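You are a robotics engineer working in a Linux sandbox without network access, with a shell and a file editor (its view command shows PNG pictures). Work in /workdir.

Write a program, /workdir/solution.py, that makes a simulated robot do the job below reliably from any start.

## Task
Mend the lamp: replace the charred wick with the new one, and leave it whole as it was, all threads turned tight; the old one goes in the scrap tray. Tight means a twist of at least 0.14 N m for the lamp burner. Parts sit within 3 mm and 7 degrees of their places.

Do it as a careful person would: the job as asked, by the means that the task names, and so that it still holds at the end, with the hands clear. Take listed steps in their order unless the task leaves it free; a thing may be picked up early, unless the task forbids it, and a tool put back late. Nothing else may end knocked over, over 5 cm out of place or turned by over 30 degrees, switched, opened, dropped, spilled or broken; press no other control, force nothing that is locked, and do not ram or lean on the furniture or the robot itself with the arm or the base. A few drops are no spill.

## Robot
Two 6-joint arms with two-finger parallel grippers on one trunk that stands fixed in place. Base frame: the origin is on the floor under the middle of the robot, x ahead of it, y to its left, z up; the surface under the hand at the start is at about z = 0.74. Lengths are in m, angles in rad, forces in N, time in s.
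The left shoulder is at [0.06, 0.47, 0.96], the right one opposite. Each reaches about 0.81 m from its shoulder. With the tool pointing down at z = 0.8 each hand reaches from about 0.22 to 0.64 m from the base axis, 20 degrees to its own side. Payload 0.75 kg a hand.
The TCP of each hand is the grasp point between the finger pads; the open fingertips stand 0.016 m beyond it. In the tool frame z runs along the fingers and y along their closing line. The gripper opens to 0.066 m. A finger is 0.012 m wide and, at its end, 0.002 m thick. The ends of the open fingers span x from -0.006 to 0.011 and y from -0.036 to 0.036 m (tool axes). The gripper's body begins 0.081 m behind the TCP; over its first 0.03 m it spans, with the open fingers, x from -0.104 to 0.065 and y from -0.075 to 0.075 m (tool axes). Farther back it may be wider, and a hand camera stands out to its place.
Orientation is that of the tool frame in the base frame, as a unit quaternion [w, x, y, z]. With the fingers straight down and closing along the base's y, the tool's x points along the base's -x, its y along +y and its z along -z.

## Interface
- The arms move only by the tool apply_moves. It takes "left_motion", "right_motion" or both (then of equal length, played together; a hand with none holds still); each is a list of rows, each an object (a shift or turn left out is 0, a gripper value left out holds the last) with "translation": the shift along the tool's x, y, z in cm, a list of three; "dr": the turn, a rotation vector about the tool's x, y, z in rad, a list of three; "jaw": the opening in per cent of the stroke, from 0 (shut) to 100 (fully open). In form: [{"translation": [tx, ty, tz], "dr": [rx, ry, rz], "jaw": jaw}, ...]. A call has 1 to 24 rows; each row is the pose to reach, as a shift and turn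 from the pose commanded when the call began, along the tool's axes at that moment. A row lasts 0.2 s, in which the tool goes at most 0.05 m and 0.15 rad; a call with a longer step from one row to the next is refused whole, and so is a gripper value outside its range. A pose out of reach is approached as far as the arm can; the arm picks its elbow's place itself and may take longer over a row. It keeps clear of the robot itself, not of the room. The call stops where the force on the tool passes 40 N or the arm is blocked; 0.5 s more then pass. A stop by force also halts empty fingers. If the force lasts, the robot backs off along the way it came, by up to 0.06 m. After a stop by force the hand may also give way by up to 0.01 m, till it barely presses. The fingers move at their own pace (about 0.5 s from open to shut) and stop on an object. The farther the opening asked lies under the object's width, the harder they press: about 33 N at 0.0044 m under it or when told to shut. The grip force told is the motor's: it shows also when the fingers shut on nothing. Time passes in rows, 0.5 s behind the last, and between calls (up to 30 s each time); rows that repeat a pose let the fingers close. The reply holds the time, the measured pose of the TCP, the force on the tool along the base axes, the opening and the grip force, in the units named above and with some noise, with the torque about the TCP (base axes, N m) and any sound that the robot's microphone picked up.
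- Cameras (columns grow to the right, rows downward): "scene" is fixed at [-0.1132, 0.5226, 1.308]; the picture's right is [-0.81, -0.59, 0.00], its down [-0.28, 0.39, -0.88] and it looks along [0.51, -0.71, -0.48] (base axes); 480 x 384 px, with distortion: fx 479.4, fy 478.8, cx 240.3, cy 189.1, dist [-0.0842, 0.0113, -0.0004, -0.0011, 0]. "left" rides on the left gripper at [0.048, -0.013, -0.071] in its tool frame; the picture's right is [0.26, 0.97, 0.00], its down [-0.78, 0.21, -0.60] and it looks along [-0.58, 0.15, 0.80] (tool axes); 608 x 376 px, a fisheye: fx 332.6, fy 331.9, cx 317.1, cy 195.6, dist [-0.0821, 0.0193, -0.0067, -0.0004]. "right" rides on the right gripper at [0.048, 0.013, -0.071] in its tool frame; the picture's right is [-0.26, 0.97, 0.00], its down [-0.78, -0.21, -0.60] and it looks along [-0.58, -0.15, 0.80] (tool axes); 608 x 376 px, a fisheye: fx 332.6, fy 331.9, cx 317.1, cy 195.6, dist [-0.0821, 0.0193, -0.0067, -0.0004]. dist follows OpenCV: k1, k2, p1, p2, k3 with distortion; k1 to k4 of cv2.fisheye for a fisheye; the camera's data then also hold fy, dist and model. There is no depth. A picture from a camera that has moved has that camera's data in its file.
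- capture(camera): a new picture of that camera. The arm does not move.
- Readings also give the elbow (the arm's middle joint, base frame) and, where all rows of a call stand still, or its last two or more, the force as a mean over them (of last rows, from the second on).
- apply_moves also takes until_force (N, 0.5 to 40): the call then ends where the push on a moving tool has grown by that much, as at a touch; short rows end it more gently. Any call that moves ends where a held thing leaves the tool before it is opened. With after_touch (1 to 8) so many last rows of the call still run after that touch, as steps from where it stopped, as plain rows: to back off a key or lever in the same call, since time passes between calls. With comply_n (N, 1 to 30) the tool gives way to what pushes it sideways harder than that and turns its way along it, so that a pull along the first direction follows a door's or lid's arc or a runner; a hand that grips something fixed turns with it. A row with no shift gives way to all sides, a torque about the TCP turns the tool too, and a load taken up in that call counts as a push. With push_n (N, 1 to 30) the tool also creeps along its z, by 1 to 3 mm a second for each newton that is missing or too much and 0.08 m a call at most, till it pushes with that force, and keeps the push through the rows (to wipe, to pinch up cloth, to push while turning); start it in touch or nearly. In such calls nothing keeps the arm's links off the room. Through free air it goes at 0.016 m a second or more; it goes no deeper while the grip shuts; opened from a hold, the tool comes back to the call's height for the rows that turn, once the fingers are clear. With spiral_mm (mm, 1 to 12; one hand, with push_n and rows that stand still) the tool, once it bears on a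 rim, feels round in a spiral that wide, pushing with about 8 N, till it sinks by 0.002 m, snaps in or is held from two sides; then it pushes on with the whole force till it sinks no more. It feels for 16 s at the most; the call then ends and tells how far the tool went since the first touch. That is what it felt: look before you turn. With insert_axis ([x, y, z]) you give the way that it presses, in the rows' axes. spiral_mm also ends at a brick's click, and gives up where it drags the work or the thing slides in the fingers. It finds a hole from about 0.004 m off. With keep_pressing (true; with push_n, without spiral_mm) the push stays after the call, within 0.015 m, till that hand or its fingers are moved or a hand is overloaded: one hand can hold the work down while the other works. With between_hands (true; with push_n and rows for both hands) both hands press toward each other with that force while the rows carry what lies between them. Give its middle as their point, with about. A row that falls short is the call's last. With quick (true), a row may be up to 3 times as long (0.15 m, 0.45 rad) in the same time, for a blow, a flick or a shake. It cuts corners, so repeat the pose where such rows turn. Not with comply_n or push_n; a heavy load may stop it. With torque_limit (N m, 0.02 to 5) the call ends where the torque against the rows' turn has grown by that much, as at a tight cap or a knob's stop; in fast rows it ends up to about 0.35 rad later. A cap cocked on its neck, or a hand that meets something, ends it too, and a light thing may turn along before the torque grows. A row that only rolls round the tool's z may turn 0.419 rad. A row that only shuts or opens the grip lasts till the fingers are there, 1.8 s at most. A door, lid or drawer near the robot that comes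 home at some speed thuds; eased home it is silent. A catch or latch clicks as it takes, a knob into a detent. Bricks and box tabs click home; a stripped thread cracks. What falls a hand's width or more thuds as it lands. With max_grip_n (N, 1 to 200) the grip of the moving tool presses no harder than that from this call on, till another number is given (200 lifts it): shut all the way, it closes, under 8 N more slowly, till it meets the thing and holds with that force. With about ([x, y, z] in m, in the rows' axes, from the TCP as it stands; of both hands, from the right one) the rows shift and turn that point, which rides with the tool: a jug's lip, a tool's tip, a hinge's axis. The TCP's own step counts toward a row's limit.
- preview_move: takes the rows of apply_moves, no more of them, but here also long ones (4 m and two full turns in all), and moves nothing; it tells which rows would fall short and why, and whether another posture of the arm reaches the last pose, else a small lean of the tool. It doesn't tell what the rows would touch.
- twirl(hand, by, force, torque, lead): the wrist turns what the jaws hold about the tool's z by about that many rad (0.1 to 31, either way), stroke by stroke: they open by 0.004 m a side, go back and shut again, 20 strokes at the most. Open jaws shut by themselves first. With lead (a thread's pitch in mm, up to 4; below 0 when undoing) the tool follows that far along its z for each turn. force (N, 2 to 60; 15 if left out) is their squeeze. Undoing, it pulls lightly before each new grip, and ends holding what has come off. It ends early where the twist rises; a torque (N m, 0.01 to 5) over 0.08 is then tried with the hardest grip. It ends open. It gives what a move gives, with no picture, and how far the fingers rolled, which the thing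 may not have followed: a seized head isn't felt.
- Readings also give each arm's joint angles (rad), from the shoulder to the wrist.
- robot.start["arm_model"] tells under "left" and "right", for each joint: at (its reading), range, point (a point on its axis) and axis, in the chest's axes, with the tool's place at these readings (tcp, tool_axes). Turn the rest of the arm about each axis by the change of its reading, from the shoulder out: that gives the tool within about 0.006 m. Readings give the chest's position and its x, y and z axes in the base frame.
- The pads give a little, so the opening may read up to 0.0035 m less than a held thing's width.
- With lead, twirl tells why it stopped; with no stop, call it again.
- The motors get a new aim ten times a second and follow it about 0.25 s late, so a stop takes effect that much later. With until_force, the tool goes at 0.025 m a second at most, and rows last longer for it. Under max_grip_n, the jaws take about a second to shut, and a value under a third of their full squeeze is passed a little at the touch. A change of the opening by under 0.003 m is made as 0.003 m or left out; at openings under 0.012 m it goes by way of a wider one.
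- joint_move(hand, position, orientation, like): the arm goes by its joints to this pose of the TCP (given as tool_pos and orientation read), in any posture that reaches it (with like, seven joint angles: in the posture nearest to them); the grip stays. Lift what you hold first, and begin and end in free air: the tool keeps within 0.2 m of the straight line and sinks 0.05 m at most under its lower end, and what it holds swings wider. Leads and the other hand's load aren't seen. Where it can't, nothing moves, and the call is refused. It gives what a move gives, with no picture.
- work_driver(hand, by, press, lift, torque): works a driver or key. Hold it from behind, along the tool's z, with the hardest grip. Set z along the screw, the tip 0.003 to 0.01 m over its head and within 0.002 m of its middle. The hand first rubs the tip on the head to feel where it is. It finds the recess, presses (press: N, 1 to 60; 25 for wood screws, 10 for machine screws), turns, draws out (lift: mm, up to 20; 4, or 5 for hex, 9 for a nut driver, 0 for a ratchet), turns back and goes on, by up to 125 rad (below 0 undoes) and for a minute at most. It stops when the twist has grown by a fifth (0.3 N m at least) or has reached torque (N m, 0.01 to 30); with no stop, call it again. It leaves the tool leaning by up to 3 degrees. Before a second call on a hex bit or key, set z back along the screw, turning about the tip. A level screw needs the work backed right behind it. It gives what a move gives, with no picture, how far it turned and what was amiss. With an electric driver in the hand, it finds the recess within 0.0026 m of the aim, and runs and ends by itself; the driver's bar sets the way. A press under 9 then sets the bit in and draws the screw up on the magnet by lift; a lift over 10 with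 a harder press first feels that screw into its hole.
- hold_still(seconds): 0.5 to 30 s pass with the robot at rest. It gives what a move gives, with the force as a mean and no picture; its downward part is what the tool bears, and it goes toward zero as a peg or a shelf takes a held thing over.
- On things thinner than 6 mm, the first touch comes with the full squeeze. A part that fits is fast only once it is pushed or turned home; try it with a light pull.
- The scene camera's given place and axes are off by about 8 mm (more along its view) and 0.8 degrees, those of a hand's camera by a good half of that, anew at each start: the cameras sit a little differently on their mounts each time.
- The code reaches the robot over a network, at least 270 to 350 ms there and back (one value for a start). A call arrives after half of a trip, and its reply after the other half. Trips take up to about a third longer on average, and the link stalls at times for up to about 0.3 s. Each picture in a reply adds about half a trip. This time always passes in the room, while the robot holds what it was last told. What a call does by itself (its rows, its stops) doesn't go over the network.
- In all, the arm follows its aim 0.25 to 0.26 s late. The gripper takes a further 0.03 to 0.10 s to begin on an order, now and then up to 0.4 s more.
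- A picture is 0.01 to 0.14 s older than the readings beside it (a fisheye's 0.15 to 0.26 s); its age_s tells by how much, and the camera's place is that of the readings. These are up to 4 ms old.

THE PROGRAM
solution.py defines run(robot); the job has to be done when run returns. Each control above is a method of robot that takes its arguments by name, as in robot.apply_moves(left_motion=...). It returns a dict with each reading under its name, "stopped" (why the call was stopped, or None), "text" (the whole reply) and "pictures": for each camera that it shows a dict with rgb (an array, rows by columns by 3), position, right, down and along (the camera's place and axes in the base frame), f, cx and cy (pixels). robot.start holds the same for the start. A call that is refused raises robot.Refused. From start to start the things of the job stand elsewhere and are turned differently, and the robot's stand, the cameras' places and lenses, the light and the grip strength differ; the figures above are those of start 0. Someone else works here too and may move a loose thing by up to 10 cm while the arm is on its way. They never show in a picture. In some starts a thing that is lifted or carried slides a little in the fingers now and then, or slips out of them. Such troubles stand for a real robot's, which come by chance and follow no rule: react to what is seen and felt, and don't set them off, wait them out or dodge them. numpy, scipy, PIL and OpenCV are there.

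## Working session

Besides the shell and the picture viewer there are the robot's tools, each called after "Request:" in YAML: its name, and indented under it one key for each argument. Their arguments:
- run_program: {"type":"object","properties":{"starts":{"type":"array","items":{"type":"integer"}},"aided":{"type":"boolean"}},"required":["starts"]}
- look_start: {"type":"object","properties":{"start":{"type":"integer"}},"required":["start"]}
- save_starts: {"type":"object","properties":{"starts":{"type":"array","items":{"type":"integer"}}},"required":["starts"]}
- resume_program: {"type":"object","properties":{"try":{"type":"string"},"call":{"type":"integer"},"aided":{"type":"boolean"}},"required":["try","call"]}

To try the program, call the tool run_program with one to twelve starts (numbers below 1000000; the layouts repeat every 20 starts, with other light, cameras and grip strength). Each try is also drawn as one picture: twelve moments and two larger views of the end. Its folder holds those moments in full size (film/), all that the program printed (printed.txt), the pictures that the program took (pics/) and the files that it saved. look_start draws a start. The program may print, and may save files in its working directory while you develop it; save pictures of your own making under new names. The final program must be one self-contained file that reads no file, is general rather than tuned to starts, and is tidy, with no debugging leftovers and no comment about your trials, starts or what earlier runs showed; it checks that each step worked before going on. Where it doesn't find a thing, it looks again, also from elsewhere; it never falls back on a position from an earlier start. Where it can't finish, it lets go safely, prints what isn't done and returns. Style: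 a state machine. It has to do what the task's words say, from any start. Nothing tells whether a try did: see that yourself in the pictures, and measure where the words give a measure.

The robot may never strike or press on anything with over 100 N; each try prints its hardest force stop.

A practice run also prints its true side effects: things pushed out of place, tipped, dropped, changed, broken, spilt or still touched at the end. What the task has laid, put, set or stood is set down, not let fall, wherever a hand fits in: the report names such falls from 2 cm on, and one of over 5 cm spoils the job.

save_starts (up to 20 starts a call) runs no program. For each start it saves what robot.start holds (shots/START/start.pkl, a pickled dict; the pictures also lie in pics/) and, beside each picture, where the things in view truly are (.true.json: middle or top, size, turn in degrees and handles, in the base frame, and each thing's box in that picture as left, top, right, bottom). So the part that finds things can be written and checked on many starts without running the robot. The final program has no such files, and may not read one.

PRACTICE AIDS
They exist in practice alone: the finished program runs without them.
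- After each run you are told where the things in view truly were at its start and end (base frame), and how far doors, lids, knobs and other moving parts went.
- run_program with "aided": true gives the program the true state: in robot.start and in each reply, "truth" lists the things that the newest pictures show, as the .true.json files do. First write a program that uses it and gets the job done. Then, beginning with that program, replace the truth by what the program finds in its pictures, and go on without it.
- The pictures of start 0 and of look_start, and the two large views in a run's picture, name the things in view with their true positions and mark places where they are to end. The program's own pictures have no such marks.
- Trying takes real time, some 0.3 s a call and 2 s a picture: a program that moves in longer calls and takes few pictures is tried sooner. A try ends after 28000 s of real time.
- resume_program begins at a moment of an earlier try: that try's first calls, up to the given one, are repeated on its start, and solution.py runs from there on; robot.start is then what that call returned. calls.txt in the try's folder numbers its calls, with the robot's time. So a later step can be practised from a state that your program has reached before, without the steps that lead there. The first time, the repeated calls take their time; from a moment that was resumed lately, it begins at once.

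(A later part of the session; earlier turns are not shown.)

```bash
cd /workdir && wc -l src/*.py && cat src/e_arm.py
```

```text
   98 src/a_head.py
  159 src/b_shapes.py
  230 src/c_view.py
   87 src/d_spot.py
  319 src/e_arm.py
  315 src/f_world.py
  713 src/g_job.py
 1921 total


# ---------------------------------------------------------------- the arms

JOINTS = [0, 1, 3, 4, 5, 6]         # the third entry of the readings is not a joint
ROLL = np.array([0, 0, 0, 0, 0, 1.0])
SWING = np.array([0.02, -0.015, -0.015, 0.025, 0, 0])   # run-up of joints idle in a descent
STROKE, FINGERTIP = 0.066, 0.016
WRIST_TO_TCP, EASY_REACH = 0.2, 0.585
MAX_TILT = 0.75                     # at which the hand's body still clears the table
BODY = [(x, y, z) for x in np.linspace(-0.104, 0.065, 8) for y in np.linspace(-0.075, 0.075, 7)
        for z in (-0.081, -0.111)]


class Halted(Trouble):
    """A move ended early."""


class Arm:
    """One arm. q holds its joint readings, and q + error are the true angles.

    Friction keeps each joint behind its command, so the command leads the goal by a bias and,
    in the direction of motion, a dead band; both are learnt from the moves in free air.
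    """

    def __init__(self, robot, name):
        start, model = robot.start, robot.start['arm_model'][name]
        chest = pose(start['chest position'], true_axes(start['chest axes']))
        self.robot, self.name = robot, name
        self.zero, self.limits = np.array(model['at'])[JOINTS], np.array(model['range'])[JOINTS]
        self.pivots = mapped(chest, np.array(model['point'])[JOINTS])
        self.axes = unit(np.array(model['axis'])[JOINTS]) @ chest[:3, :3].T
        self.zero_tool = chest @ pose(model['tcp'], true_axes(model['tool_axes']))
        self.shoulder = self.pivots[1]
        self.error, self.bias = np.zeros(6), np.zeros(6)
        self.band = np.array([0.0035, 0.011, 0.009, 0.003, 0.003, 0.005])
        self.note(start)
        self.goal, self.command = self.q, self.q
        picture = start['pictures'][name]
        axes = true_axes([picture[key] for key in ('right', 'down', 'along')])
        mount = inv(self.tool) @ pose(picture['position'], axes)
        self.mount = calibrate_mount(picture, mount, self.width)
        self.side = np.sign(self.shoulder[1])
        self.load, self.hold = None, None       # the thing held, and its pose in the tool frame

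    # kinematics

    def forward(self, q):
        """The tool's pose and Jacobian at joint angles q."""
        T, axes, pivots = np.eye(4), [], []
        for axis, pivot, angle in zip(self.axes, self.pivots, q - self.zero):
            axes.append(T[:3, :3] @ axis)
            pivots.append(mapped(T, pivot))
            turn = rot(axis * angle)
            T = T @ pose(pivot - turn @ pivot, turn)
        T = T @ self.zero_tool
        return T, np.hstack([np.cross(axes, T[:3, 3] - np.array(pivots)), axes]).T

    def solve(self, target, seed=None):
        """The readings at which the tool is truly at target."""
        q = (self.goal if seed is None else seed) + self.error
        for _ in range(60):
            T, jacobian = self.forward(q)
            miss = change_between(T, target)
            if np.abs(miss).max() < 1e-6:
                return q - self.error
            step = np.linalg.lstsq(jacobian, miss, rcond=None)[0]
            q = np.clip(q + step * min(1, 0.2 / np.abs(step).max()), *self.limits.T)
        raise Trouble(f'the {self.name} hand cannot reach {np.round(target[:3, 3], 2)}')

    def reaches(self, target):
        """Whether the joints can go from pointing down to target, the wrist staying bent."""
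        q = self.goal
        with suppress(Trouble):
            down = self.eased(self.pointing(target[:3, 3]))
            for T in [down] + self.way(down, target, 0.03)[::-4][::-1]:
                q = self.solve(T, q)
            return q[4] > 0.2 and np.abs(q - self.limits.T).min() > 0.06
        return False

    @property
    def tool(self):
        return self.forward(self.q + self.error)[0]

    @property
    def aim(self):
        return self.forward(self.goal + self.error)[0]

    @property
    def yaw(self):
        return self.side * self.goal[5]

    def outward(self, place):
        return unit((place - self.shoulder) * [1, 1, 0])

    def stretch(self, T):
        """How far the wrist would be beyond easy reach with the tool at T."""
        return np.linalg.norm(mapped(T, -WRIST_TO_TCP * UP) - self.shoulder) - EASY_REACH

    def pointing(self, place, pitch=0.0, yaw=0.0):
        """The tool at place, fingers down but for a pitch away from the shoulder."""
        out = rot(yaw * UP) @ self.outward(place)
        y, z = np.cross(UP, out), np.sin(pitch) * out - np.cos(pitch) * UP
        return pose(place, np.array([np.cross(y, z), y, z]).T)

    def eased(self, target):
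        """The target, pitched away from the shoulder as far as easy reach calls for."""
        axis = np.cross(self.outward(target[:3, 3]), UP)
        for pitch in np.arange(0, 1.0, 0.02):
            T = nudged(target, np.r_[0, 0, 0, pitch * axis])
            if self.stretch(T) < 0:
                break
        return T

    def pitch_for(self, *places):
        return max(np.pi - lean(self.eased(self.pointing(place))) for place in places)

    def bearing(self, place, yaw=0.0):
        """The tool's pose that has the load stand on place, as upright as the hand can hold it."""
        axes = self.pointing(place, 0, yaw)[:3, :3]
        turn = rotvec(turn_onto(axes @ self.hold[:3, 2], UP))
        T = pose(axes=rot(unit(turn) * min(np.linalg.norm(turn), MAX_TILT)) @ axes)
        return pose(place - np.r_[(T @ self.hold)[:2, 3], self.underside(T)]) @ T

    def underside(self, T):
        """The height of the load's lowest point with the tool at T."""
        return self.load.shape.span(T @ self.hold)[0]

    def bulk(self, width):
        """Points all over the hand and its load, in the tool frame."""
        points = [BODY] + [on_finger(h, width, side) for h in FINGER_HULLS for side in (-1, 1)]
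        if self.load:
            points += [mapped(self.hold, band[::3]) for band in self.load.shape.bands()]
        return np.vstack(points)

    @property
    def sag(self):
        """How far the tool is held up over its aim."""
        return self.tool[2, 3] - self.aim[2, 3]

    # readings

    def note(self, reply):
        place, quaternion, angles, torque, self.width = (
            reply[f'{self.name}_{key}']
            for key in ('tool_pos', 'orientation', 'joint angles', 'torque', 'gripper_width'))
        q = np.array(angles)[JOINTS]
        T, jacobian = self.forward(q)
        axes = Rotation.from_quat(np.roll(quaternion, -1)).as_matrix()
        miss = change_between(T, pose(place, axes))
        weighted = jacobian.T / np.repeat([0.00012, 0.001], 3) ** 2
        self.q = q + np.linalg.solve(weighted @ jacobian + np.eye(6) / 0.0005 ** 2, weighted @ miss)
        self.twist = T[:3, 2] @ torque
        self.lift = reply[self.name + '_force'][2]  #DBG

    # motion

    def rows_between(self, a, b):
        change = change_between(self.forward(a)[0], self.forward(b)[0])
        return int(max(np.linalg.norm(change[:3]) / 0.046, np.linalg.norm(change[3:]) / 0.14)) + 1

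    def send(self, commands, **options):
        """Run through the joint commands, one a row. Returns why it was stopped, if it was."""
        commands = [q for a, b in zip([self.command] + commands, commands)
                    for q in np.linspace(a, b, self.rows_between(a, b) + 1)[1:]]
        for first in range(0, len(commands), 24):
            batch, back = commands[first:first + 24], inv(self.forward(self.command)[0])
            steps = [back @ self.forward(q)[0] for q in batch]
            rows = [{'translation': list(100 * T[:3, 3]), 'dr': list(rotvec(T[:3, :3]))}
                    for T in steps]
            stopped = self.play(rows, **options)
            if stopped:
                return stopped
            self.command = batch[-1]
        return None

    def play(self, rows, **options):
        reply = self.robot.apply_moves(**{self.name + '_motion': rows}, **options)
        self.note(reply)
        if reply['stopped']:
            trace('  stopped:', reply['stopped'])  #DBG
            self.goal, self.command = self.q, self.q
        elif 'out of reach' in reply['text']:
            trace('  out of reach', reply['text'][-200:])  #DBG
            self.goal, self.command = self.q, self.q + self.command - self.goal
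            return 'out of reach'
        return reply['stopped']

    def follow(self, goals, free=True):
        """Pass through joint goals; free tells that nothing is touched on the way."""
        lead, way, commands = self.command - self.goal, np.zeros(6), []
        for before, goal in zip([self.goal] + goals, goals):
            way = np.where(np.abs(goal - before) > 0.0015, np.sign(goal - before), way)
            commands.append(goal + np.where(way, self.bias + way * self.band, lead))
        stopped = self.send(commands)
        if stopped:
            raise Halted(stopped)
        self.goal = goals[-1]
        if free:
            short = np.clip(self.goal - self.q, -0.015, 0.015) * np.abs(way)
            self.bias += 0.45 * short
            self.band += 0.12 * short * way

    def way(self, A, B, step):
        """Poses in a straight line from A to B, on which the wrist never rolls through its stop."""
        a, b = (rotvec(self.pointing(T[:3, 3])[:3, :3].T @ T[:3, :3]) for T in (A, B))
        line = (B - A)[:3, 3]
        length = np.linalg.norm(line)
        count = int(max(length / step, (np.linalg.norm(b - a) + length / 0.27) / 0.11)) + 1
        return [self.pointing(A[:3, 3] + share * line) @ pose(axes=rot(a + share * (b - a)))
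                for share in np.arange(1, count + 1) / count]

    def move(self, *targets, step=0.03, free=True):
        goals = [self.goal]
        for A, B in zip((self.aim,) + targets, targets):
            for T in self.way(A, B, step):
                goals.append(self.solve(T, goals[-1]))
        self.follow(goals[1:], free)

    def shift(self, height, step=0.009, free=False):
        self.move(raised(self.aim, height), step=step, free=free)

    def unload(self):
        """Stop pressing down, without drawing the hand up."""
        lead = self.command - self.goal
        goal = self.solve(raised(self.aim, max(0, self.sag) + 0.002))
        if not self.send([goal + lead]):
            self.goal = goal

    def relax(self):
        """Take the lead out of the command, so that the hand stays put when it is jolted."""
        self.goal = self.q
        self.send([self.goal + self.bias])

    def run_up(self, target):
        """The pose from which settle comes down on target."""
        q = self.solve(raised(target, 0.024))
        still = np.abs(q - self.solve(target, q)) < 0.01
        return self.forward(q + still * SWING + self.error)[0]

    def settle(self, target, tolerance, point=(0, 0, 0)):
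        """Come down on target, always by the same way, till point (tool frame) is in its place."""
        point = np.array(point, float)
        for attempt in range(10):
            self.move(self.run_up(target))
            self.move(raised(target, 0.008), target, step=0.009)
            miss = mapped(self.tool, point) - mapped(target, point)
            trace('  settle', miss * 1e3)  #DBG
            if np.linalg.norm(miss * [1, 1, 0.3]) < tolerance * (1 + 0.1 * attempt):
                return

    def roll(self, turn, pace=0.4, **options):
        """Roll the tool, anticlockwise from above. Returns why it was stopped, if it was."""
        count = int(abs(turn) / pace) + 1
        rows = [{'dr': [0, 0, -turn * min(i / count, 1)]} for i in range(1, count + 3)]
        stopped = self.play(rows, **options)
        if not stopped:
            change = self.side * turn * ROLL
            self.goal, self.command = self.goal + change, self.command + change
        return stopped

    def jaws(self, width, force=200):
        self.play([{'jaw': 100 * width / STROKE}], max_grip_n=force)


class Calibration:
    """Works out the joints' zero errors, and where things stand, from all that has been seen."""
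    PRIOR = np.diag(np.array([0.026, 0.017, 0.02, 0.06, 0.03, 0.035] * 2) ** -2)

    def __init__(self, arms):
        self.arms, self.sightings, self.places = arms, [], []

    def add(self, view, fit, thing):
        """Take in a sighting of a thing that stands upright, and bring its pose up to date."""
        covariance = np.linalg.inv(fit.information + np.diag(np.repeat([0.02, 0.3], 3) ** -2))
        while True:
            fresh = thing.mark is None
            if fresh:
                thing.mark = len(self.places)
                self.places.append((view.tool @ fit.pose)[:3, 3])
                self.places[-1][2] = thing.pose[2, 3]
            self.sightings.append((view.arm, view.q, fit.pose, covariance, thing.mark))
            if self.adjust(view.tool) < 16 or fresh:
                break
            self.sightings.pop()
            thing.mark = None
        thing.pose = pose(self.places[thing.mark], thing.pose[:3, :3])

    def adjust(self, here):
        """Least squares that favour the sightings from near here; gives the last one's misfit."""
        for _ in range(3):
            size = 12 + 2 * len(self.places)
            normal, right = 1e-3 * np.eye(size), np.zeros(size)
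            normal[:12, :12] = self.PRIOR
            right[:12] = -self.PRIOR @ np.concatenate([arm.error for arm in self.arms])
            for arm, q, seen, covariance, mark in self.sightings:
                T, jacobian = arm.forward(q + arm.error)
                place, axis = (T @ seen)[:3, 3], (T @ seen)[:3, 2]
                miss = np.r_[self.places[mark] - place, np.cross(axis, UP)[:2]]
                slope, first = np.zeros((5, size)), 6 * self.arms.index(arm)
                swing = np.cross(jacobian[3:].T, place - T[:3, 3]).T
                slope[:3, first:first + 6] = jacobian[:3] + swing
                slope[3:, first:first + 6] = jacobian[3:5]
                slope[:2, 12 + 2 * mark:14 + 2 * mark] = -np.eye(2)
                turn = np.kron(np.eye(2), T[:3, :3])[:5]
                away = np.linalg.norm(T[:3, 3] - here[:3, 3]) + 0.05 * np.linalg.norm(T - here)
                slack = 1 + 20 * min(away, 0.15)
                weight = np.linalg.inv(turn @ covariance @ turn.T
                                       + np.diag(slack * np.repeat([0.0004, 0.003], [3, 2])) ** 2)
                misfit = miss @ weight @ miss
                weight /= np.sqrt(1 + misfit / 8)
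                normal += slope.T @ weight @ slope
                right += slope.T @ weight @ miss
            step = np.linalg.solve(normal, right)
            for arm, change in zip(self.arms, step[:12].reshape(2, 6)):
                arm.error = arm.error + change
            for place, change in zip(self.places, step[12:].reshape(-1, 2)):
                place[:2] += change
        return misfit
```

```bash
cd /workdir && cat src/f_world.py
```

```text
# ---------------------------------------------------------------- what is on the table

CELL = 0.005
CELLS = grid(np.arange(0.1, 0.75, CELL), np.arange(-0.5, 0.5, CELL))
PLATFORM_X, PLATFORM_Z = 0.175, 0.82        # the front upper edge of the robot's own trunk
SEAT_GAP, SEAT_TILT = 0.003, np.radians(7)  # how closely a part has to sit in its place


def fit_near(view, shape, T, shift, tilt=0.0):
    """Measure the shape near pose T; it may be off by about shift, spun, and tilted by tilt."""
    tool = view.tool
    covariance = (doubt((T - tool)[:3, 3], [shift, shift, min(shift, 0.004)], 4 * shift)
                  + doubt(T[:3, 3] - middle_of(shape, T), 0, [tilt, tilt, 25 * shift]))
    turn = np.kron(np.eye(2), tool[:3, :3])
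    return measure(view, shape, inv(tool) @ T, turn.T @ covariance @ turn)


class Thing:
    """The tray, or parts that sit on each other. Its pose is None while it is held or lost."""

    def __init__(self, parts):
        self.pose = self.mark = self.last_seen = None
        self.fallen = False                 # it does not stand upright on the table or the tray
        self.merit = 0.0                    # how much speaks for the place where it was first found
        self.become(parts)

    def become(self, parts, rise=0.0):
        """The rise is how far the burner is up its thread, or the shade up the chimney's neck."""
        self.parts, self.name, self.rise = parts, parts[0], rise
        if self.name == 'chimney' and rise:
            self.shape = Round(['chimney'], rise, ['shade'])        # the shade hangs askew
        else:
            self.shape = Tray() if self.name == 'tray' else Round(parts, rise)

    def stances(self, fallen):
        """Shapes and poses in which it may rest on the origin; with fallen, also toppled."""
        found = [(self.shape, T) for T in self.shape.upright]
        if fallen and self.name not in ('foot', 'tray'):
            lying = Round(self.parts[:1], 0.02 * (self.name == 'chimney'), self.parts[1:])
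            found += [(lying, T) for T in lying.toppled()]
        return found

    @property
    def place(self):
        return self.pose[:3, 3]

    @property
    def middle(self):
        return middle_of(self.shape, self.pose)

    @property
    def top(self):
        """How far it stands out over the table."""
        return self.shape.span(self.pose)[1] - TABLE_Z if self.fallen else self.shape.height

    def height_near(self, points, margin):
        """How high it may stand within margin of each point."""
        if self.pose is None:
            return self.top
        if self.fallen:
            reach = np.hypot(self.shape.radius, self.shape.height / 2)
            return self.top * (distance(points, self.middle) < reach + margin)
        radii, heights = self.shape.section.T
        return (heights * (distance(points, self.place)[..., None] < radii + margin)).max(-1)

    def seat_of(self, name, over=0.0):
        """The middle of a part's underside, or the point so far along the axis from there."""
        return mapped(self.pose, (self.shape.seats[name] + over) * UP)

    def forget(self):
        if self.pose is not None:
            self.last_seen = self.place
        self.pose, self.mark, self.fallen = None, None, False
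        if self.name == 'chimney':
            self.become(self.parts)


class World:
    """Where the things stand and where the table is bare, as far as the pictures have shown."""

    def __init__(self, arms):
        self.arms, self.calibration = arms, Calibration(arms)
        self.glimpses, self.room = [], None
        self.lamp = Thing(['foot', 'old wick', 'burner', 'chimney', 'shade'])
        self.tray = Thing(['tray'])
        self.things = [self.lamp, Thing(['new wick']), self.tray]

    def host(self, name):
        return next((thing for thing in self.things if name in thing.parts), None)

    def standing(self, but=None):
        return [thing for thing in self.things if thing.pose is not None and thing is not but]

    def lost(self):
        loads = [arm.load for arm in self.arms]
        return [thing for thing in self.things if thing.pose is None and thing not in loads]

    def in_tray(self, place):
        return (self.tray.pose is not None
                and all(np.abs(mapped(inv(self.tray.pose), place)[:2]) < Tray.half))

    def scrapped(self, thing):
        """Whether thing is the old wick, and lies in the tray."""
        return thing in self.standing() and thing.name == 'old wick' and self.in_tray(thing.middle)

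    def split(self, name):
        """Make a part of the lamp, with what sits on it, a thing of its own."""
        at = self.lamp.parts.index(name)
        self.things.append(Thing(self.lamp.parts[at:]))
        self.lamp.become(self.lamp.parts[:at])
        self.things[-1].last_seen, self.lamp.mark = self.lamp.place, None
        return self.things[-1]

    def join(self, thing):
        self.things.remove(thing)
        self.lamp.become(self.lamp.parts + thing.parts, THREAD * (thing.name == 'burner'))

    # seeing

    def note_table(self, view):
        self.glimpses.append((view, likenesses(view)[TABLE] > 0.5))
        self.map_room()

    def see(self, view, thing, shift):
        """Measure the thing about where it is thought to be. False if it is not there."""
        fit = fit_near(view, thing.shape, thing.pose, shift)
        if fit.support > thing.shape.sure:
            self.accept(view, fit, thing)
        else: trace('  not seen', thing.name, fit.support)  #DBG
        return fit.support > thing.shape.sure

    def accept(self, view, fit, thing):
        old = thing.place.copy()  #DBG
        if thing.fallen:
            thing.pose = view.tool @ fit.pose
        else:
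            thing.pose = spun(thing.pose, change_between(thing.pose, view.tool @ fit.pose)[5])
            self.calibration.add(view, fit, thing)
        trace('  seen', view.arm.name[0], thing.name, fit.support, 'moved', (thing.place - old)[:2] * 1e3, 'res', ((view.tool @ fit.pose)[:3, 3] - thing.place) * 1e3, np.degrees((view.tool @ fit.pose)[:2, 2]), 'err', (thing.middle - true_at(thing.name))[:2] * 1e3, 'mark', thing.mark)  #DBG

    def find(self, view, thing):
        """Search the whole picture for the thing standing upright on the table.

        Finds that agree add up, and one elsewhere has to outweigh them: it may be a mere likeness.
        """
        shape, found = thing.shape, []
        for score, T in spot(view, likenesses(view), thing.stances(False)):
            fit = fit_near(view, shape, T, 0.005, 0.04)
            trace('  spotted', thing.name, score, fit.support, T[:2, 3] * 1e3, true_at(thing.name)[:2] * 1e3) if score > 0.5 else 0  #DBG
            if fit.support > shape.sure and score + fit.support > 0.55 + 1.5 * shape.sure:
                found.append((score + fit.support, T, fit))
        if found:
            merit, T, fit = max(found, key=lambda entry: entry[0])
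            if thing.pose is not None and distance(T[:3, 3], thing.place) < 0.04:
                merit += thing.merit
            if merit > thing.merit:
                thing.pose, thing.merit = T, merit
                self.accept(view, fit, thing)

    def traces(self, view, thing):
        """Scores and places at which the picture's colours suit the thing, however it lies.

        The other things are left out of the picture, and the tray's floor counts as table.
        """
        back, in_tray = inv(view.tool), np.zeros_like(view.usable)
        for other in self.standing(thing):
            if other is self.tray:
                rim = view.project(mapped(back @ other.pose, other.shape.outline(None, CELL)[0]))
                cv2.fillConvexPoly(in_tray, cv2.convexHull(rim.astype(np.int32)), 1)
            else:
                view.hide_shape(other.shape, back @ other.pose)
        maps = likenesses(view)
        floor = maps[STEEL] * in_tray * view.usable
        maps *= 1 - floor
        maps[TABLE] += floor
        return [(score, middle_of(thing.shape, T))
                for score, T in spot(view, maps, thing.stances(True))]

    def identify(self, views, thing, near):
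        """Try each stance of the thing on two close views of a place; whether one suits both."""
        found = []
        places = [(score, place) for score, place in self.traces(views[0], thing)
                  if score > 0.4 and distance(place, near) < 0.04]
        for (score, place), (shape, stance) in product(places, thing.stances(True)):
            floor = TABLE_Z + Tray.floor * (thing is not self.tray and self.in_tray(place))
            T = pose(np.r_[(place - middle_of(shape, stance))[:2], floor]) @ stance
            first = fit_near(views[0], shape, T, 0.005, 0.05)
            second = fit_near(views[1], shape, views[0].tool @ first.pose, 0.002)
            support = (first.support + second.support) / 2
            trace('  stance', thing.name, round(np.degrees(lean(T))), score, first.support, second.support, place[:2] * 1e3, true_at(thing.name)[:2] * 1e3) if support > 0.8 * shape.sure else 0  #DBG
            if support > shape.sure and score + support > 0.55 + 1.5 * shape.sure:
                found.append((support + 0.03 * (lean(T) < 0.1), T, second))
        if found:
            _, thing.pose, fit = max(found, key=lambda entry: entry[0])
            thing.fallen = lean(thing.pose) > 0.1
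            self.accept(views[1], fit, thing)
            if thing.fallen and thing.name == 'chimney':
                self.measure_slide(views, thing)
        return bool(found)

    def measure_slide(self, views, thing):
        """Find how far the shade has slid up the neck of the fallen chimney."""
        found = []
        for view, rise in product(views, (0.0, 0.01, 0.02, 0.03)):
            seat = thing.pose @ pose((SEATS['shade'] - SEATS['chimney'] + rise) * UP)
            fit = fit_near(view, Round(['shade'], rise, ['chimney']), seat, 0.004, 0.08)
            found.append((fit.support, rise + (inv(seat) @ view.tool @ fit.pose)[2, 3]))
        trace('  slide', np.array(found).T * 100, true_loose())  #DBG
        thing.become(thing.parts, np.clip(max(found)[1], 0.001, 0.04))

    def find_on_lamp(self, view, thing):
        """Whether a part that has slipped has come to rest in its seat, or over it."""
        shape = Round(thing.parts, among=self.lamp.parts)
        seats = [self.lamp.seat_of(thing.name, THREAD * (thing.name == 'burner') + over)
                 for over in (0, 0.01, 0.02, 0.03)]
        fit = max([fit_near(view, shape, pose(seat), 0.003, 0.08) for seat in seats],
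                  key=lambda fit: fit.support)
        T = view.tool @ fit.pose
        trace('  on lamp', thing.name, fit.support, (T[:3, 3] - seats[0]) * 1e3, np.degrees(lean(T)), true_all())  #DBG
        if fit.support > shape.sure:
            thing.pose, thing.fallen = T, True
            if np.linalg.norm(thing.place - seats[0]) < SEAT_GAP and lean(T) < SEAT_TILT:
                self.join(thing)
        return fit.support > shape.sure

    def seated(self, view, name):
        """Whether the picture shows the part in its place, as measured from the parts below."""
        lamp, at = self.lamp, self.lamp.parts.index(name)
        below, above = lamp.parts[:at], lamp.parts[at:]
        base = fit_near(view, Round(below, lamp.rise, above), lamp.pose, 0.002)
        seat = base.pose @ pose(lamp.shape.seats[name] * UP)
        part = measure(view, Round(above, among=below), seat, doubt(0 * UP, 0.002, 0.04))
        offset = inv(seat) @ part.pose
        trace('  seating', name, part.support, base.support, offset[:3, 3] * 1e3, np.degrees(lean(offset)), true_all())  #DBG
        return (part.support > Round.sure - 0.05 and lean(offset) < SEAT_TILT
                and np.linalg.norm(offset[:3, 3]) < SEAT_GAP)

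    # room

    def map_room(self):
        """For each cell, how far it lies within the bare table; below zero outside of it."""
        bare = np.zeros(CELLS.shape[:2], np.uint8)
        for view, table in self.glimpses:
            cells = mapped(inv(view.tool), CELLS)
            bare |= table[view.index(view.project(cells))] & (np.linalg.norm(cells, axis=-1) < 0.5)
        bare = cv2.medianBlur(bare, 3)
        inside, outside = (cv2.distanceTransform(m, cv2.DIST_L2, 5) for m in (bare, 1 - bare))
        self.room = CELL * (inside - outside)

    def room_at(self, points):
        cells = np.clip((points - CELLS[0, 0])[..., :2] / CELL, 0, np.array(self.room.shape) - 1)
        return self.room[tuple(np.moveaxis(cells.astype(int), -1, 0))]

    def clutter(self, points):
        """How high other things, such as a propped-up leaflet, may reach at the points."""
        return TABLE_Z + np.minimum(-1.5 * self.room_at(points), 0.22)

    def free_spot(self, thing, reaches):
        """A bare place for thing near the lamp, clear of all, and not toward the table's edge.

        reaches holds pairs of an arm and how far from its shoulder the place may be.
        """
        room, radius = self.room, thing.shape.radius
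        lamp = self.lamp.last_seen if self.lamp.pose is None else self.lamp.place
        beyond = self.room_at(lamp + 0.24 * unit(CELLS - lamp))
        openness = cv2.GaussianBlur((room > 0).astype(float), (0, 0), 0.07 / CELL)
        cost = (distance(CELLS, lamp) + 5 * np.maximum(0, radius + 0.03 - room)
                + 5 * np.maximum(0, 0.27 - CELLS[..., 0]) - 0.4 * openness
                + 2 * np.maximum(0, 0.04 - beyond))
        barred = (room < radius / 2 + 0.015) | (CELLS[..., 0] < 0.24)
        for other in self.standing(thing):
            gap = distance(CELLS, other.place) - radius - other.shape.radius
            tall = max(thing.shape.height, other.shape.height) > 0.1 and other is not self.lamp
            cost += 4 * np.maximum(0, (0.09 if tall else 0.045) - gap)
            barred |= gap < 0.015
        for arm, limit in reaches:
            cost += 3 * np.maximum(0, distance(CELLS, arm.shoulder) - 0.54)
            barred |= distance(CELLS, arm.shoulder) > limit
        barred.all() or save_room(room, cost, barred)  #DBG
        return None if barred.all() else CELLS[~barred][cost[~barred].argmin()]

    def headroom(self, arm, poses):
        """For each pose, how high the TCP has to be for hand and load to pass over everything."""
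        bulk = arm.bulk(arm.width)
        points = np.array([mapped(T, bulk) - T[2, 3] * UP for T in poses])
        tops = np.where(points[..., 0] < PLATFORM_X + 0.015, PLATFORM_Z,
                        np.maximum(TABLE_Z + 0.02, self.clutter(points)))
        for thing in self.standing() + self.lost():
            tops = np.maximum(tops, TABLE_Z + thing.height_near(points, 0.022))
        return (tops - points[..., 2]).max(1) + 0.015

    def roomiest(self, arm, poses, width, host=None, costs=0):
        """The index of the pose that best combines clearance, easy reach and a plain posture."""
        bulk = arm.bulk(width)

        def cost(T):
            points = mapped(T, bulk)
            body = points[:len(BODY)]
            gaps = [np.maximum(points[:, 0] - PLATFORM_X, points[:, 2] - PLATFORM_Z).min(),
                    body[:, 2].min() - TABLE_Z + 0.005]
            for thing in self.standing(host):
                radii, heights = thing.shape.section.T[..., None]
                gaps.append(np.maximum(distance(points, thing.place) - radii,
                                       points[:, 2] - TABLE_Z - heights).min())
            ahead = body[body[:, 0] > T[0, 3]]
            turn = rotvec(T[:3, :3] @ arm.pointing(T[:3, 3])[:3, :3].T)
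            return (60 * np.maximum(0, 0.02 - np.array(gaps)).sum()
                    + 10 * (self.clutter(ahead) + 0.02 - ahead[:, 2]).max(initial=0)
                    + 100 * max(0, arm.stretch(raised(T, 0.05)))
                    + np.linalg.norm(turn * [1, 1, 0.5]))

        order = np.argsort(costs + np.array([cost(T) for T in poses]))
        return next((i for i in order if arm.reaches(raised(poses[i], 0.05))), order[0])
```

```bash
cd /workdir && sed -n 1,380p src/g_job.py
```

```text
# ---------------------------------------------------------------- handling things

# A grip: its part, its height over the part's underside, the width there, how far the jaws open
# for it, and their force. For a part that is carried: how far over its seat it comes free, how
# far over it it may come to rest, and how far aside the hand has to stand to see past it.
Grip = namedtuple('Grip', 'part height width opening force entry slack aside', defaults=[0] * 3)
GRIPS = {'chimney': Grip('chimney', 0.108, 0.0342, STROKE, 20, 0.018, 0.005, 0.13),
         'burner': Grip('burner', 0.020, 0.052, STROKE, 26, 0.028, 0.007, 0.04),
         'old wick': Grip('old wick', 0.018, 0.021, 0.044, 20, 0.030, 0.004, 0.04),
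         'new wick': Grip('new wick', 0.018, 0.021, 0.044, 20, 0.030, 0.004, 0.04)}
CHIMNEY_BASE = Grip('chimney', 0.011, 0.044, STROKE, 20)
SHADE_NECK = Grip('shade', 0.037, 0.0418, STROKE, 20)
PAD = 0.008                         # how far beyond the TCP the pads bear on a part
YAWS = np.linspace(-1.6, 1.6, 9)
EASY_PITCH = 0.45
NEAREST_X = 0.2                     # the hands keep this far ahead of the trunk
SWEEP = 2.5                         # how far the wrist rolls to either side in a stroke
FIRM, HARD = 0.2, 0.36              # twists (N m) that mean tight: if felt often, if felt once
SNUG_STEPS = 12
LOOKOUTS = list(grid([0.33, 0.47, 0.22, 0.6], [-0.22, -0.06, 0.1, 0.28]).reshape(-1, 3))


class Hands:
    """Looks at, takes and sets down things; each step raises Trouble if it has not worked."""

    def __init__(self, robot):
        self.arms = [Arm(robot, 'left'), Arm(robot, 'right')]
        self.world = World(self.arms)
        self.out = list(self.arms)          # the arms that are not at rest
        self.rng, self.unrest = np.random.default_rng(0), 0.0

    def vary(self, size, count=None):
        """Chance amounts, so that a step that has failed is not tried again just as before."""
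        return self.unrest * self.rng.uniform(-size, size, count)

    def holder(self):
        return next((arm for arm in self.arms if arm.load), None)

    def nearest(self, place):
        return min(self.arms, key=lambda arm: distance(place, arm.shoulder))

    # going places

    def travel(self, arm, target):
        """Up, across and down to target, once the other arm is out of the way."""
        for other in set(self.out) - {arm}:
            self.rest(other)
        self.out = [arm]
        self.cross(arm, target)

    def cross(self, arm, target):
        """A load is carried slowly and low; an empty hand stays up all the way."""
        start = arm.aim
        way = [start] + arm.way(start, target, 0.012)
        heights = maximum_filter1d(self.world.headroom(arm, way), 3)
        if arm.load:
            heights = np.minimum(np.maximum.accumulate(heights),
                                 np.maximum.accumulate(heights[::-1])[::-1])
        else:
            way, heights = [start, target], [max(start[2, 3], target[2, 3], *heights)] * 2
        heights[0], heights[-1] = max(heights[0], start[2, 3]), max(heights[-1], target[2, 3])
        arm.move(*[arm.eased(raised(T, z - T[2, 3])) for T, z in zip(way, heights)], target)

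    def rest(self, arm):
        self.cross(arm, arm.pointing(arm.shoulder + [0.29, -0.07 * arm.side, 0.08]))

    # looking

    def view(self, arm):
        """Take a picture, and measure anew how the load sits in the fingers."""
        view = Sight(arm, arm.robot.capture(camera=arm.name))
        if arm.load:
            self.measure_hold(arm, view)
            view.hide_shape(arm.load.shape, arm.hold)
        self.world.note_table(view)
        return view

    def measure_hold(self, arm, view):
        """Fit the load where it was in the fingers, and failing that where it may have slid."""
        def fit_from(slide, swivel, scale):
            guess = pose(-slide * arm.tool[2, :3], rot([0, swivel, 0])) @ arm.hold
            spread = doubt(guess[:3, 3], scale * np.array([0.002, 0.001, 0.002]),
                           [0.015, 0.04 * scale, 0.01])
            return measure(view, arm.load.shape, guess, spread)

        fits = [fit_from(0, 0, 1)]
        if fits[0].support < 0.3:
            fits += [fit_from(slide, swivel, 2) for slide in (0, 0.007, 0.014)
                     for swivel in (0, -0.2, 0.2)]
        fit = max(fits, key=lambda fit: fit.support + 0.02 * (fit is fits[0]))
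        trace('  in hand', arm.load.name, fit.support, len(fits), fit.pose[:3, 3] * 1e3, np.degrees(fit.pose[:2, 2]), 'moved', change_between(arm.hold, fit.pose)[:3] * 1e3, 'w', arm.width)  #DBG
        if fit.support < 0.8 * Round.sure or not self.grips(arm):
            raise Trouble(f'the {arm.load.name} is not to be seen in the fingers')
        arm.hold = fit.pose

    def look_from(self, arm, target):
        """Come down to target, or as near over it as is safe, and take a picture."""
        lack = self.world.headroom(arm, [target])[0] - target[2, 3]
        target = arm.eased(raised(target, max(0, lack)))
        self.travel(arm, arm.eased(arm.run_up(target)))
        arm.move(target, step=0.009)
        return self.view(arm)

    def look_down(self, arm, place, height, aside, back=0.04):
        """Look at place with fingers or load at least height over the table, aside and back."""
        out, yaw = arm.outward(place), self.vary(0.5)
        place = (np.r_[place[:2] + self.vary(0.015, 2), TABLE_Z + height] - back * out
                 - aside * arm.side * np.cross(UP, out))
        place[0] = max(place[0], NEAREST_X)
        return self.look_from(arm, arm.eased(arm.bearing(place, yaw) if arm.load
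                                             else arm.pointing(place + FINGERTIP * UP, 0, yaw)))

    def look_out(self, arm, place, height=0.27, unlike=None):
        """Look at place through the free part of the picture, if asked unlike an earlier view."""
        blank = Sight(arm, arm.robot.start)
        if arm.load:
            blank.hide_shape(arm.load.shape, arm.hold)
        ray, choices = blank.free_ray(), []
        for pitch, yaw in product((0, 0.3), YAWS):
            stand = np.r_[place[:2], TABLE_Z + FINGERTIP + height]
            for _ in range(6):
                T = arm.eased(arm.pointing(stand, pitch, yaw))
                eye, sight = mapped(T, arm.mount[:3, 3]), T[:3, :3] @ ray
                miss = (place - eye + sight * (eye[2] - TABLE_Z) / min(sight[2], -0.3)) * [1, 1, 0]
                stand = stand + 0.6 * miss
                stand[0] = max(stand[0], NEAREST_X)
                stand += max(0, 0.25 - distance(stand, arm.shoulder)) * arm.outward(stand)
            lack = self.world.headroom(arm, [T])[0] - T[2, 3]
            cost = 30 * (np.linalg.norm(miss) + max(0, lack)) + self.vary(0.3)
            if unlike:
                cost -= 5 * distance(eye, mapped(unlike.tool, arm.mount[:3, 3]))
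            choices.append((cost + 0.2 * abs(yaw) + 0.3 * pitch, T))
        choices.sort(key=lambda choice: choice[0])
        return self.look_from(arm, next((T for _, T in choices if arm.reaches(T)), choices[0][1]))

    def watcher(self, place):
        """The arm to look at place with, its jaws open if they are empty; None if too far."""
        arm = self.holder() or self.nearest(place)
        if not arm.load and arm.width < 0.06:
            arm.jaws(STROKE)
        return arm if distance(place, arm.shoulder) < 0.72 else None

    def hints(self, thing):
        """Places at which the thing seems to be, from lookout after lookout; faint ones last."""
        lookouts, faint, most = LOOKOUTS, [], 4 if self.holder() else 20
        if thing.last_seen is not None:
            lookouts = sorted(LOOKOUTS + [thing.last_seen],
                              key=lambda place: distance(place, thing.last_seen))
        for lookout in lookouts[:most]:
            arm = self.watcher(lookout)
            found = self.world.traces(self.look_out(arm, lookout), thing) if arm else []
            for score, place in found:
                trace('  hint', thing.name, score, place[:2] * 1e3, true_at(thing.name)[:2] * 1e3)  #DBG
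                if score > 0.68:
                    yield place
                elif score > 0.45:
                    faint.append((score, place))
        yield from (place for _, place in sorted(faint, key=lambda hint: -hint[0])[:most])

    def search(self, thing):
        """Look for a lost thing, first where it was last, and closely wherever it seems to be."""
        world, height, tried = self.world, thing.shape.height, []
        if thing.name in GRIPS and thing.last_seen is not None and world.lamp.pose is not None:
            arm = self.watcher(world.lamp.place)
            if arm and distance(thing.last_seen, world.lamp.place) < 0.06:
                view = self.look_down(arm, world.lamp.place, height + 0.11, 0.7 * height)
                if world.find_on_lamp(view, thing):
                    return True
        for place in self.hints(thing):
            arm = self.watcher(place)
            if arm and sum(distance(place, old) < 0.03 for old in tried) < 2:
                tried.append(place)
                first = self.look_out(arm, place, height + 0.08)
                second = self.look_out(arm, place, height + 0.08, first)
                if world.identify([first, second], thing, place):
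                    return True
        return False

    def confirm(self, view, thing, shift):
        if not self.world.see(view, thing, shift):
            thing.forget()
            raise Trouble(f'the {thing.name} is not where it was')

    def inspect(self, arm, thing):
        if thing is self.world.tray:
            view = self.look_out(arm, thing.place, 0.12)
        elif arm.load:
            view = self.look_down(arm, thing.middle, thing.top + 0.025, GRIPS[arm.load.name].aside,
                                  0.03 * ('wick' in arm.load.name))
        else:
            view = self.look_down(arm, thing.middle, thing.top + 0.025, 0.02)
        self.confirm(view, thing, 0.008)

    def hover(self, arm, thing, target_of, tolerance):
        """Settle at target_of() and look at the thing, till the look confirms its place."""
        point = arm.hold[:3, 3] if arm.load else np.zeros(3)
        self.travel(arm, arm.run_up(target_of()))
        for attempt in range(5):
            arm.settle(target_of(), tolerance, point)
            view = self.view(arm)
            if not (arm.load and arm.load.name == 'chimney'):       # the shade hides the lamp
                self.confirm(view, thing, max(0.003, 3 * tolerance))
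            miss = mapped(arm.tool, point) - mapped(target_of(), point)
            trace('  hover miss', miss * 1e3, np.degrees(change_between(arm.tool, target_of())[3:]))  #DBG
            if np.linalg.norm(miss * [1, 1, 0.3]) < (1.5 + 0.25 * attempt) * tolerance:
                return
        raise Trouble(f'the hand does not come to rest over the {thing.name}')

    # taking

    def grip_pose(self, grip, axes):
        """Where the tool, turned as axes, takes the grip with its fingers clear of the table."""
        place = self.world.host(grip.part).seat_of(grip.part, grip.height)
        T = pose(place - PAD * axes[:, 2], axes)
        tips = mapped(T, on_finger(FINGER_HULLS[0], 0, 1))
        return raised(T, max(0, TABLE_Z + 0.003 - tips[:, 2].min()))

    def grasp(self, arm, grip, axes):
        """From above the part, close the jaws on it with the tool turned as axes."""
        thing = self.world.host(grip.part)
        rise = FINGERTIP + (0.028 if thing.fallen else Round([grip.part]).height - grip.height)
        self.hover(arm, thing, lambda: raised(self.grip_pose(grip, axes), rise),
                   0.002 if thing.fallen else 0.0007)
        arm.shift(-rise, free=True)
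        if arm.sag > 0.005:
            raise Trouble(f'the fingers came down on something at the {grip.part}')
        off = (arm.tool - self.grip_pose(grip, axes))[:3, 3] * 1e3  #DBG
        arm.relax()
        arm.jaws(0, grip.force)
        arm.goal = arm.q
        trace('closed', grip.part, arm.width, off, (arm.tool - self.grip_pose(grip, axes))[:3, 3] * 1e3, 'lift', arm.lift, true_all())  #DBG
        if not self.grips(arm, grip):
            raise Trouble(f'the fingers missed the {grip.part}')

    def grips(self, arm, grip=None):
        """Whether the jaws are as far apart as suits the grip, or their load."""
        return abs(arm.width - (grip or GRIPS[arm.load.name]).width + 0.002) < 0.003

    def let_go(self, arm, opening):
        """Take the weight off, open the jaws and draw them up."""
        arm.unload()
        arm.jaws(opening)
        arm.shift(0.035, 0.012, free=True)

    def pick(self, name, goal):
        """Take a part with the hand, and the pitch, that best suit both its place and the goal."""
        grip, thing = GRIPS[name], self.world.host(name)
        ends = [place + (grip.height + 0.063) * UP for place in (thing.seat_of(name), goal)]
        arm = min(self.arms, key=lambda arm: arm.pitch_for(*ends))
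        pitch = min(arm.pitch_for(*ends), MAX_TILT - 0.1)
        if pitch > EASY_PITCH and self.nearest(thing.place) is not self.nearest(goal):
            arm = self.nearest(thing.place)
            pitch = np.clip(arm.pitch_for(ends[0]), 0.25, MAX_TILT - 0.1)
        arm.jaws(grip.opening)
        self.inspect(arm, thing)
        self.take(arm, grip, list(product(np.arange(pitch, 0.7, 0.05), YAWS)))
        self.lift(arm, name)
        return arm

    def take_fallen(self, thing, grip, least, most):
        """Grip a fallen part, the hand slanting against its axis by least to most if it can."""
        arm = self.nearest(thing.place)
        arm.jaws(STROKE)
        self.inspect(arm, thing)
        arm.jaws(grip.opening)
        tilt, axis = lean(thing.pose), thing.pose[:3, 2]
        out = arm.outward(thing.seat_of(grip.part, grip.height))
        heading = np.arctan2(np.cross(out, axis)[2], out @ axis)
        ways = [(1, heading), (-1, heading - np.pi * np.sign(heading))]
        if np.sin(tilt) < 0.15:
            ways = list(product((1, -1), YAWS))
        turns, slants = zip(*[((pitch, yaw), abs(tilt + sense * pitch))
                              for sense, yaw in ways if abs(yaw) < 2.4
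                              for pitch in np.linspace(-MAX_TILT, MAX_TILT, 21)])
        self.take(arm, grip, turns, 3 * np.abs(slants - np.clip(slants, least, most)))
        return arm

    def take(self, arm, grip, turns, costs=0):
        """Take the grip with the best of these pairs of pitch and yaw."""
        thing = self.world.host(grip.part)
        place = thing.seat_of(grip.part, grip.height)
        poses = [self.grip_pose(grip, arm.pointing(place, *turn)[:3, :3]) for turn in turns]
        costs = costs + self.vary(0.3, len(poses))
        best = self.world.roomiest(arm, poses, grip.opening, thing, costs)
        trace('pick', grip.part, arm.name, 'pitch, yaw', np.array(turns[best]), 'of', np.array(turns[0]))  #DBG
        self.grasp(arm, grip, poses[best][:3, :3])

    def stand_up(self, thing):
        """Take a fallen part, and set it down as nearly upright as the hand can tilt it."""
        arm = self.take_fallen(thing, GRIPS[thing.name], 0, MAX_TILT)
        self.lift(arm, thing.name)
        self.park(arm)

    def tip_up(self, thing):
        """Roll the fallen chimney over its edge toward upright; lifted, it would lose its shade.

        With its base in the air, it is only rolled over the shade's rim till the base is down.
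        """
        if lean(thing.pose) > np.pi / 2:
            arm = self.take_fallen(thing, CHIMNEY_BASE, 1.55, 1.75)
            edge, turn, slide = 'shade', lean(thing.pose) - 1.15, 0
        else:
            arm = self.take_fallen(thing, SHADE_NECK, 0.5, 0.65)
            edge, turn, slide = 'chimney', lean(thing.pose), thing.rise
        axis = unit(np.cross(thing.pose[:3, 2], UP))
        pivot = (thing.seat_of(edge)
                 + PROFILES[edge][1][0] / 1000 * np.cross(thing.pose[:3, 2], axis))
        start, arm.hold = pose(-pivot) @ arm.aim, inv(arm.tool) @ thing.pose
        thing.forget()
        arm.load, thing.last_seen = thing, pivot
        arm.move(*[pose(pivot + 0.003 * UP, rot(angle * axis)) @ start
                   for angle in np.linspace(0, turn, 14)], free=False)
        trace('tipped', true_loose())  #DBG
        self.lower(arm, *[0.005] * int(slide / 0.005))
        arm.load = None
        self.let_go(arm, STROKE)

    def lift(self, arm, name):
        """Lift the gripped part, with what sits on it, and see that nothing else comes along."""
        thing = self.world.host(name)
        arm.hold = inv(arm.tool) @ pose(thing.seat_of(name), thing.pose[:3, :3])
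        if thing is self.world.lamp:
            arm.load = self.world.split(name)
            arm.shift(0.012, 0.006)
            if name != 'chimney':
                self.check_left_behind(arm)
            arm.shift(GRIPS[name].entry - 0.005, 0.006)
        else:
            rise = 0.015 + thing.fallen * GRIPS[name].entry
            thing.forget()
            arm.load = thing
            arm.shift(rise, 0.006)
        trace('lifted', name, true_all())  #DBG
        self.view(arm)

    def check_left_behind(self, arm):
        lamp = self.world.lamp
        fit = fit_near(self.view(arm), lamp.shape, raised(lamp.pose, 0.005), 0.004)
        trace('  left behind', fit.support, ((arm.tool @ fit.pose)[:3, 3] - lamp.place) * 1e3)  #DBG
        if fit.support > Round.sure and (arm.tool @ fit.pose)[2, 3] > TABLE_Z + 0.006:
            self.lower(arm, 0.008)
            self.leave_on_lamp(arm)
            raise Trouble(f'the lamp came up with the {lamp.parts[-1]}')

    def fetch(self, name, goal):
        """Get the part into a hand that can hold it upright at goal, if need be via the table."""
        for _ in range(3):
            arm = self.holder() or self.pick(name, goal)
            T = arm.bearing(goal + 0.04 * UP)
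            if arm.stretch(T) < 0.01 and lean(T @ arm.hold) < 0.01:
                return arm
            self.park(arm, (self.nearest(goal), 0.64))
        raise Trouble(f'the place for the {name} is out of reach')

    # setting down

    def lower(self, arm, *steps):
        """Lower the load by the steps, then bit by bit, till it is borne; gives its height then."""
        height = arm.underside(arm.tool) - TABLE_Z
        for step in steps + (0.003,) * 7:
            arm.shift(-step, 0.005)
            before, height = height, arm.underside(arm.tool) - TABLE_Z
            trace('  lower', step * 1e3, 'height', height * 1e3, 'off', (arm.tool - arm.aim)[:3, 3] * 1e3, 'lift', arm.lift, true_all())  #DBG
            if arm.sag > 0.006 or arm.sag > 0.003 and before - height < 0.0007:
                return height
        raise Trouble(f'nothing bears the {arm.load.name}')

    def best_yaw(self, arm, place, host=None):
        poses, costs = [arm.bearing(place, yaw) for yaw in YAWS], self.vary(0.3, len(YAWS))
        return YAWS[self.world.roomiest(arm, poses, GRIPS[arm.load.name].opening, host, costs)]

    def put_down(self, arm, place, yaw, opening):
        """From a little above place, set the load down there."""
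        thing = arm.load
        arm.move(*[arm.bearing(place + over * UP, yaw) for over in (0.025, 0.007)], step=0.009)
        if self.lower(arm, 0.005) > place[2] - TABLE_Z + 0.008:
            arm.shift(0.03)
            raise Trouble(f'something is in the way of the {thing.name}')
```

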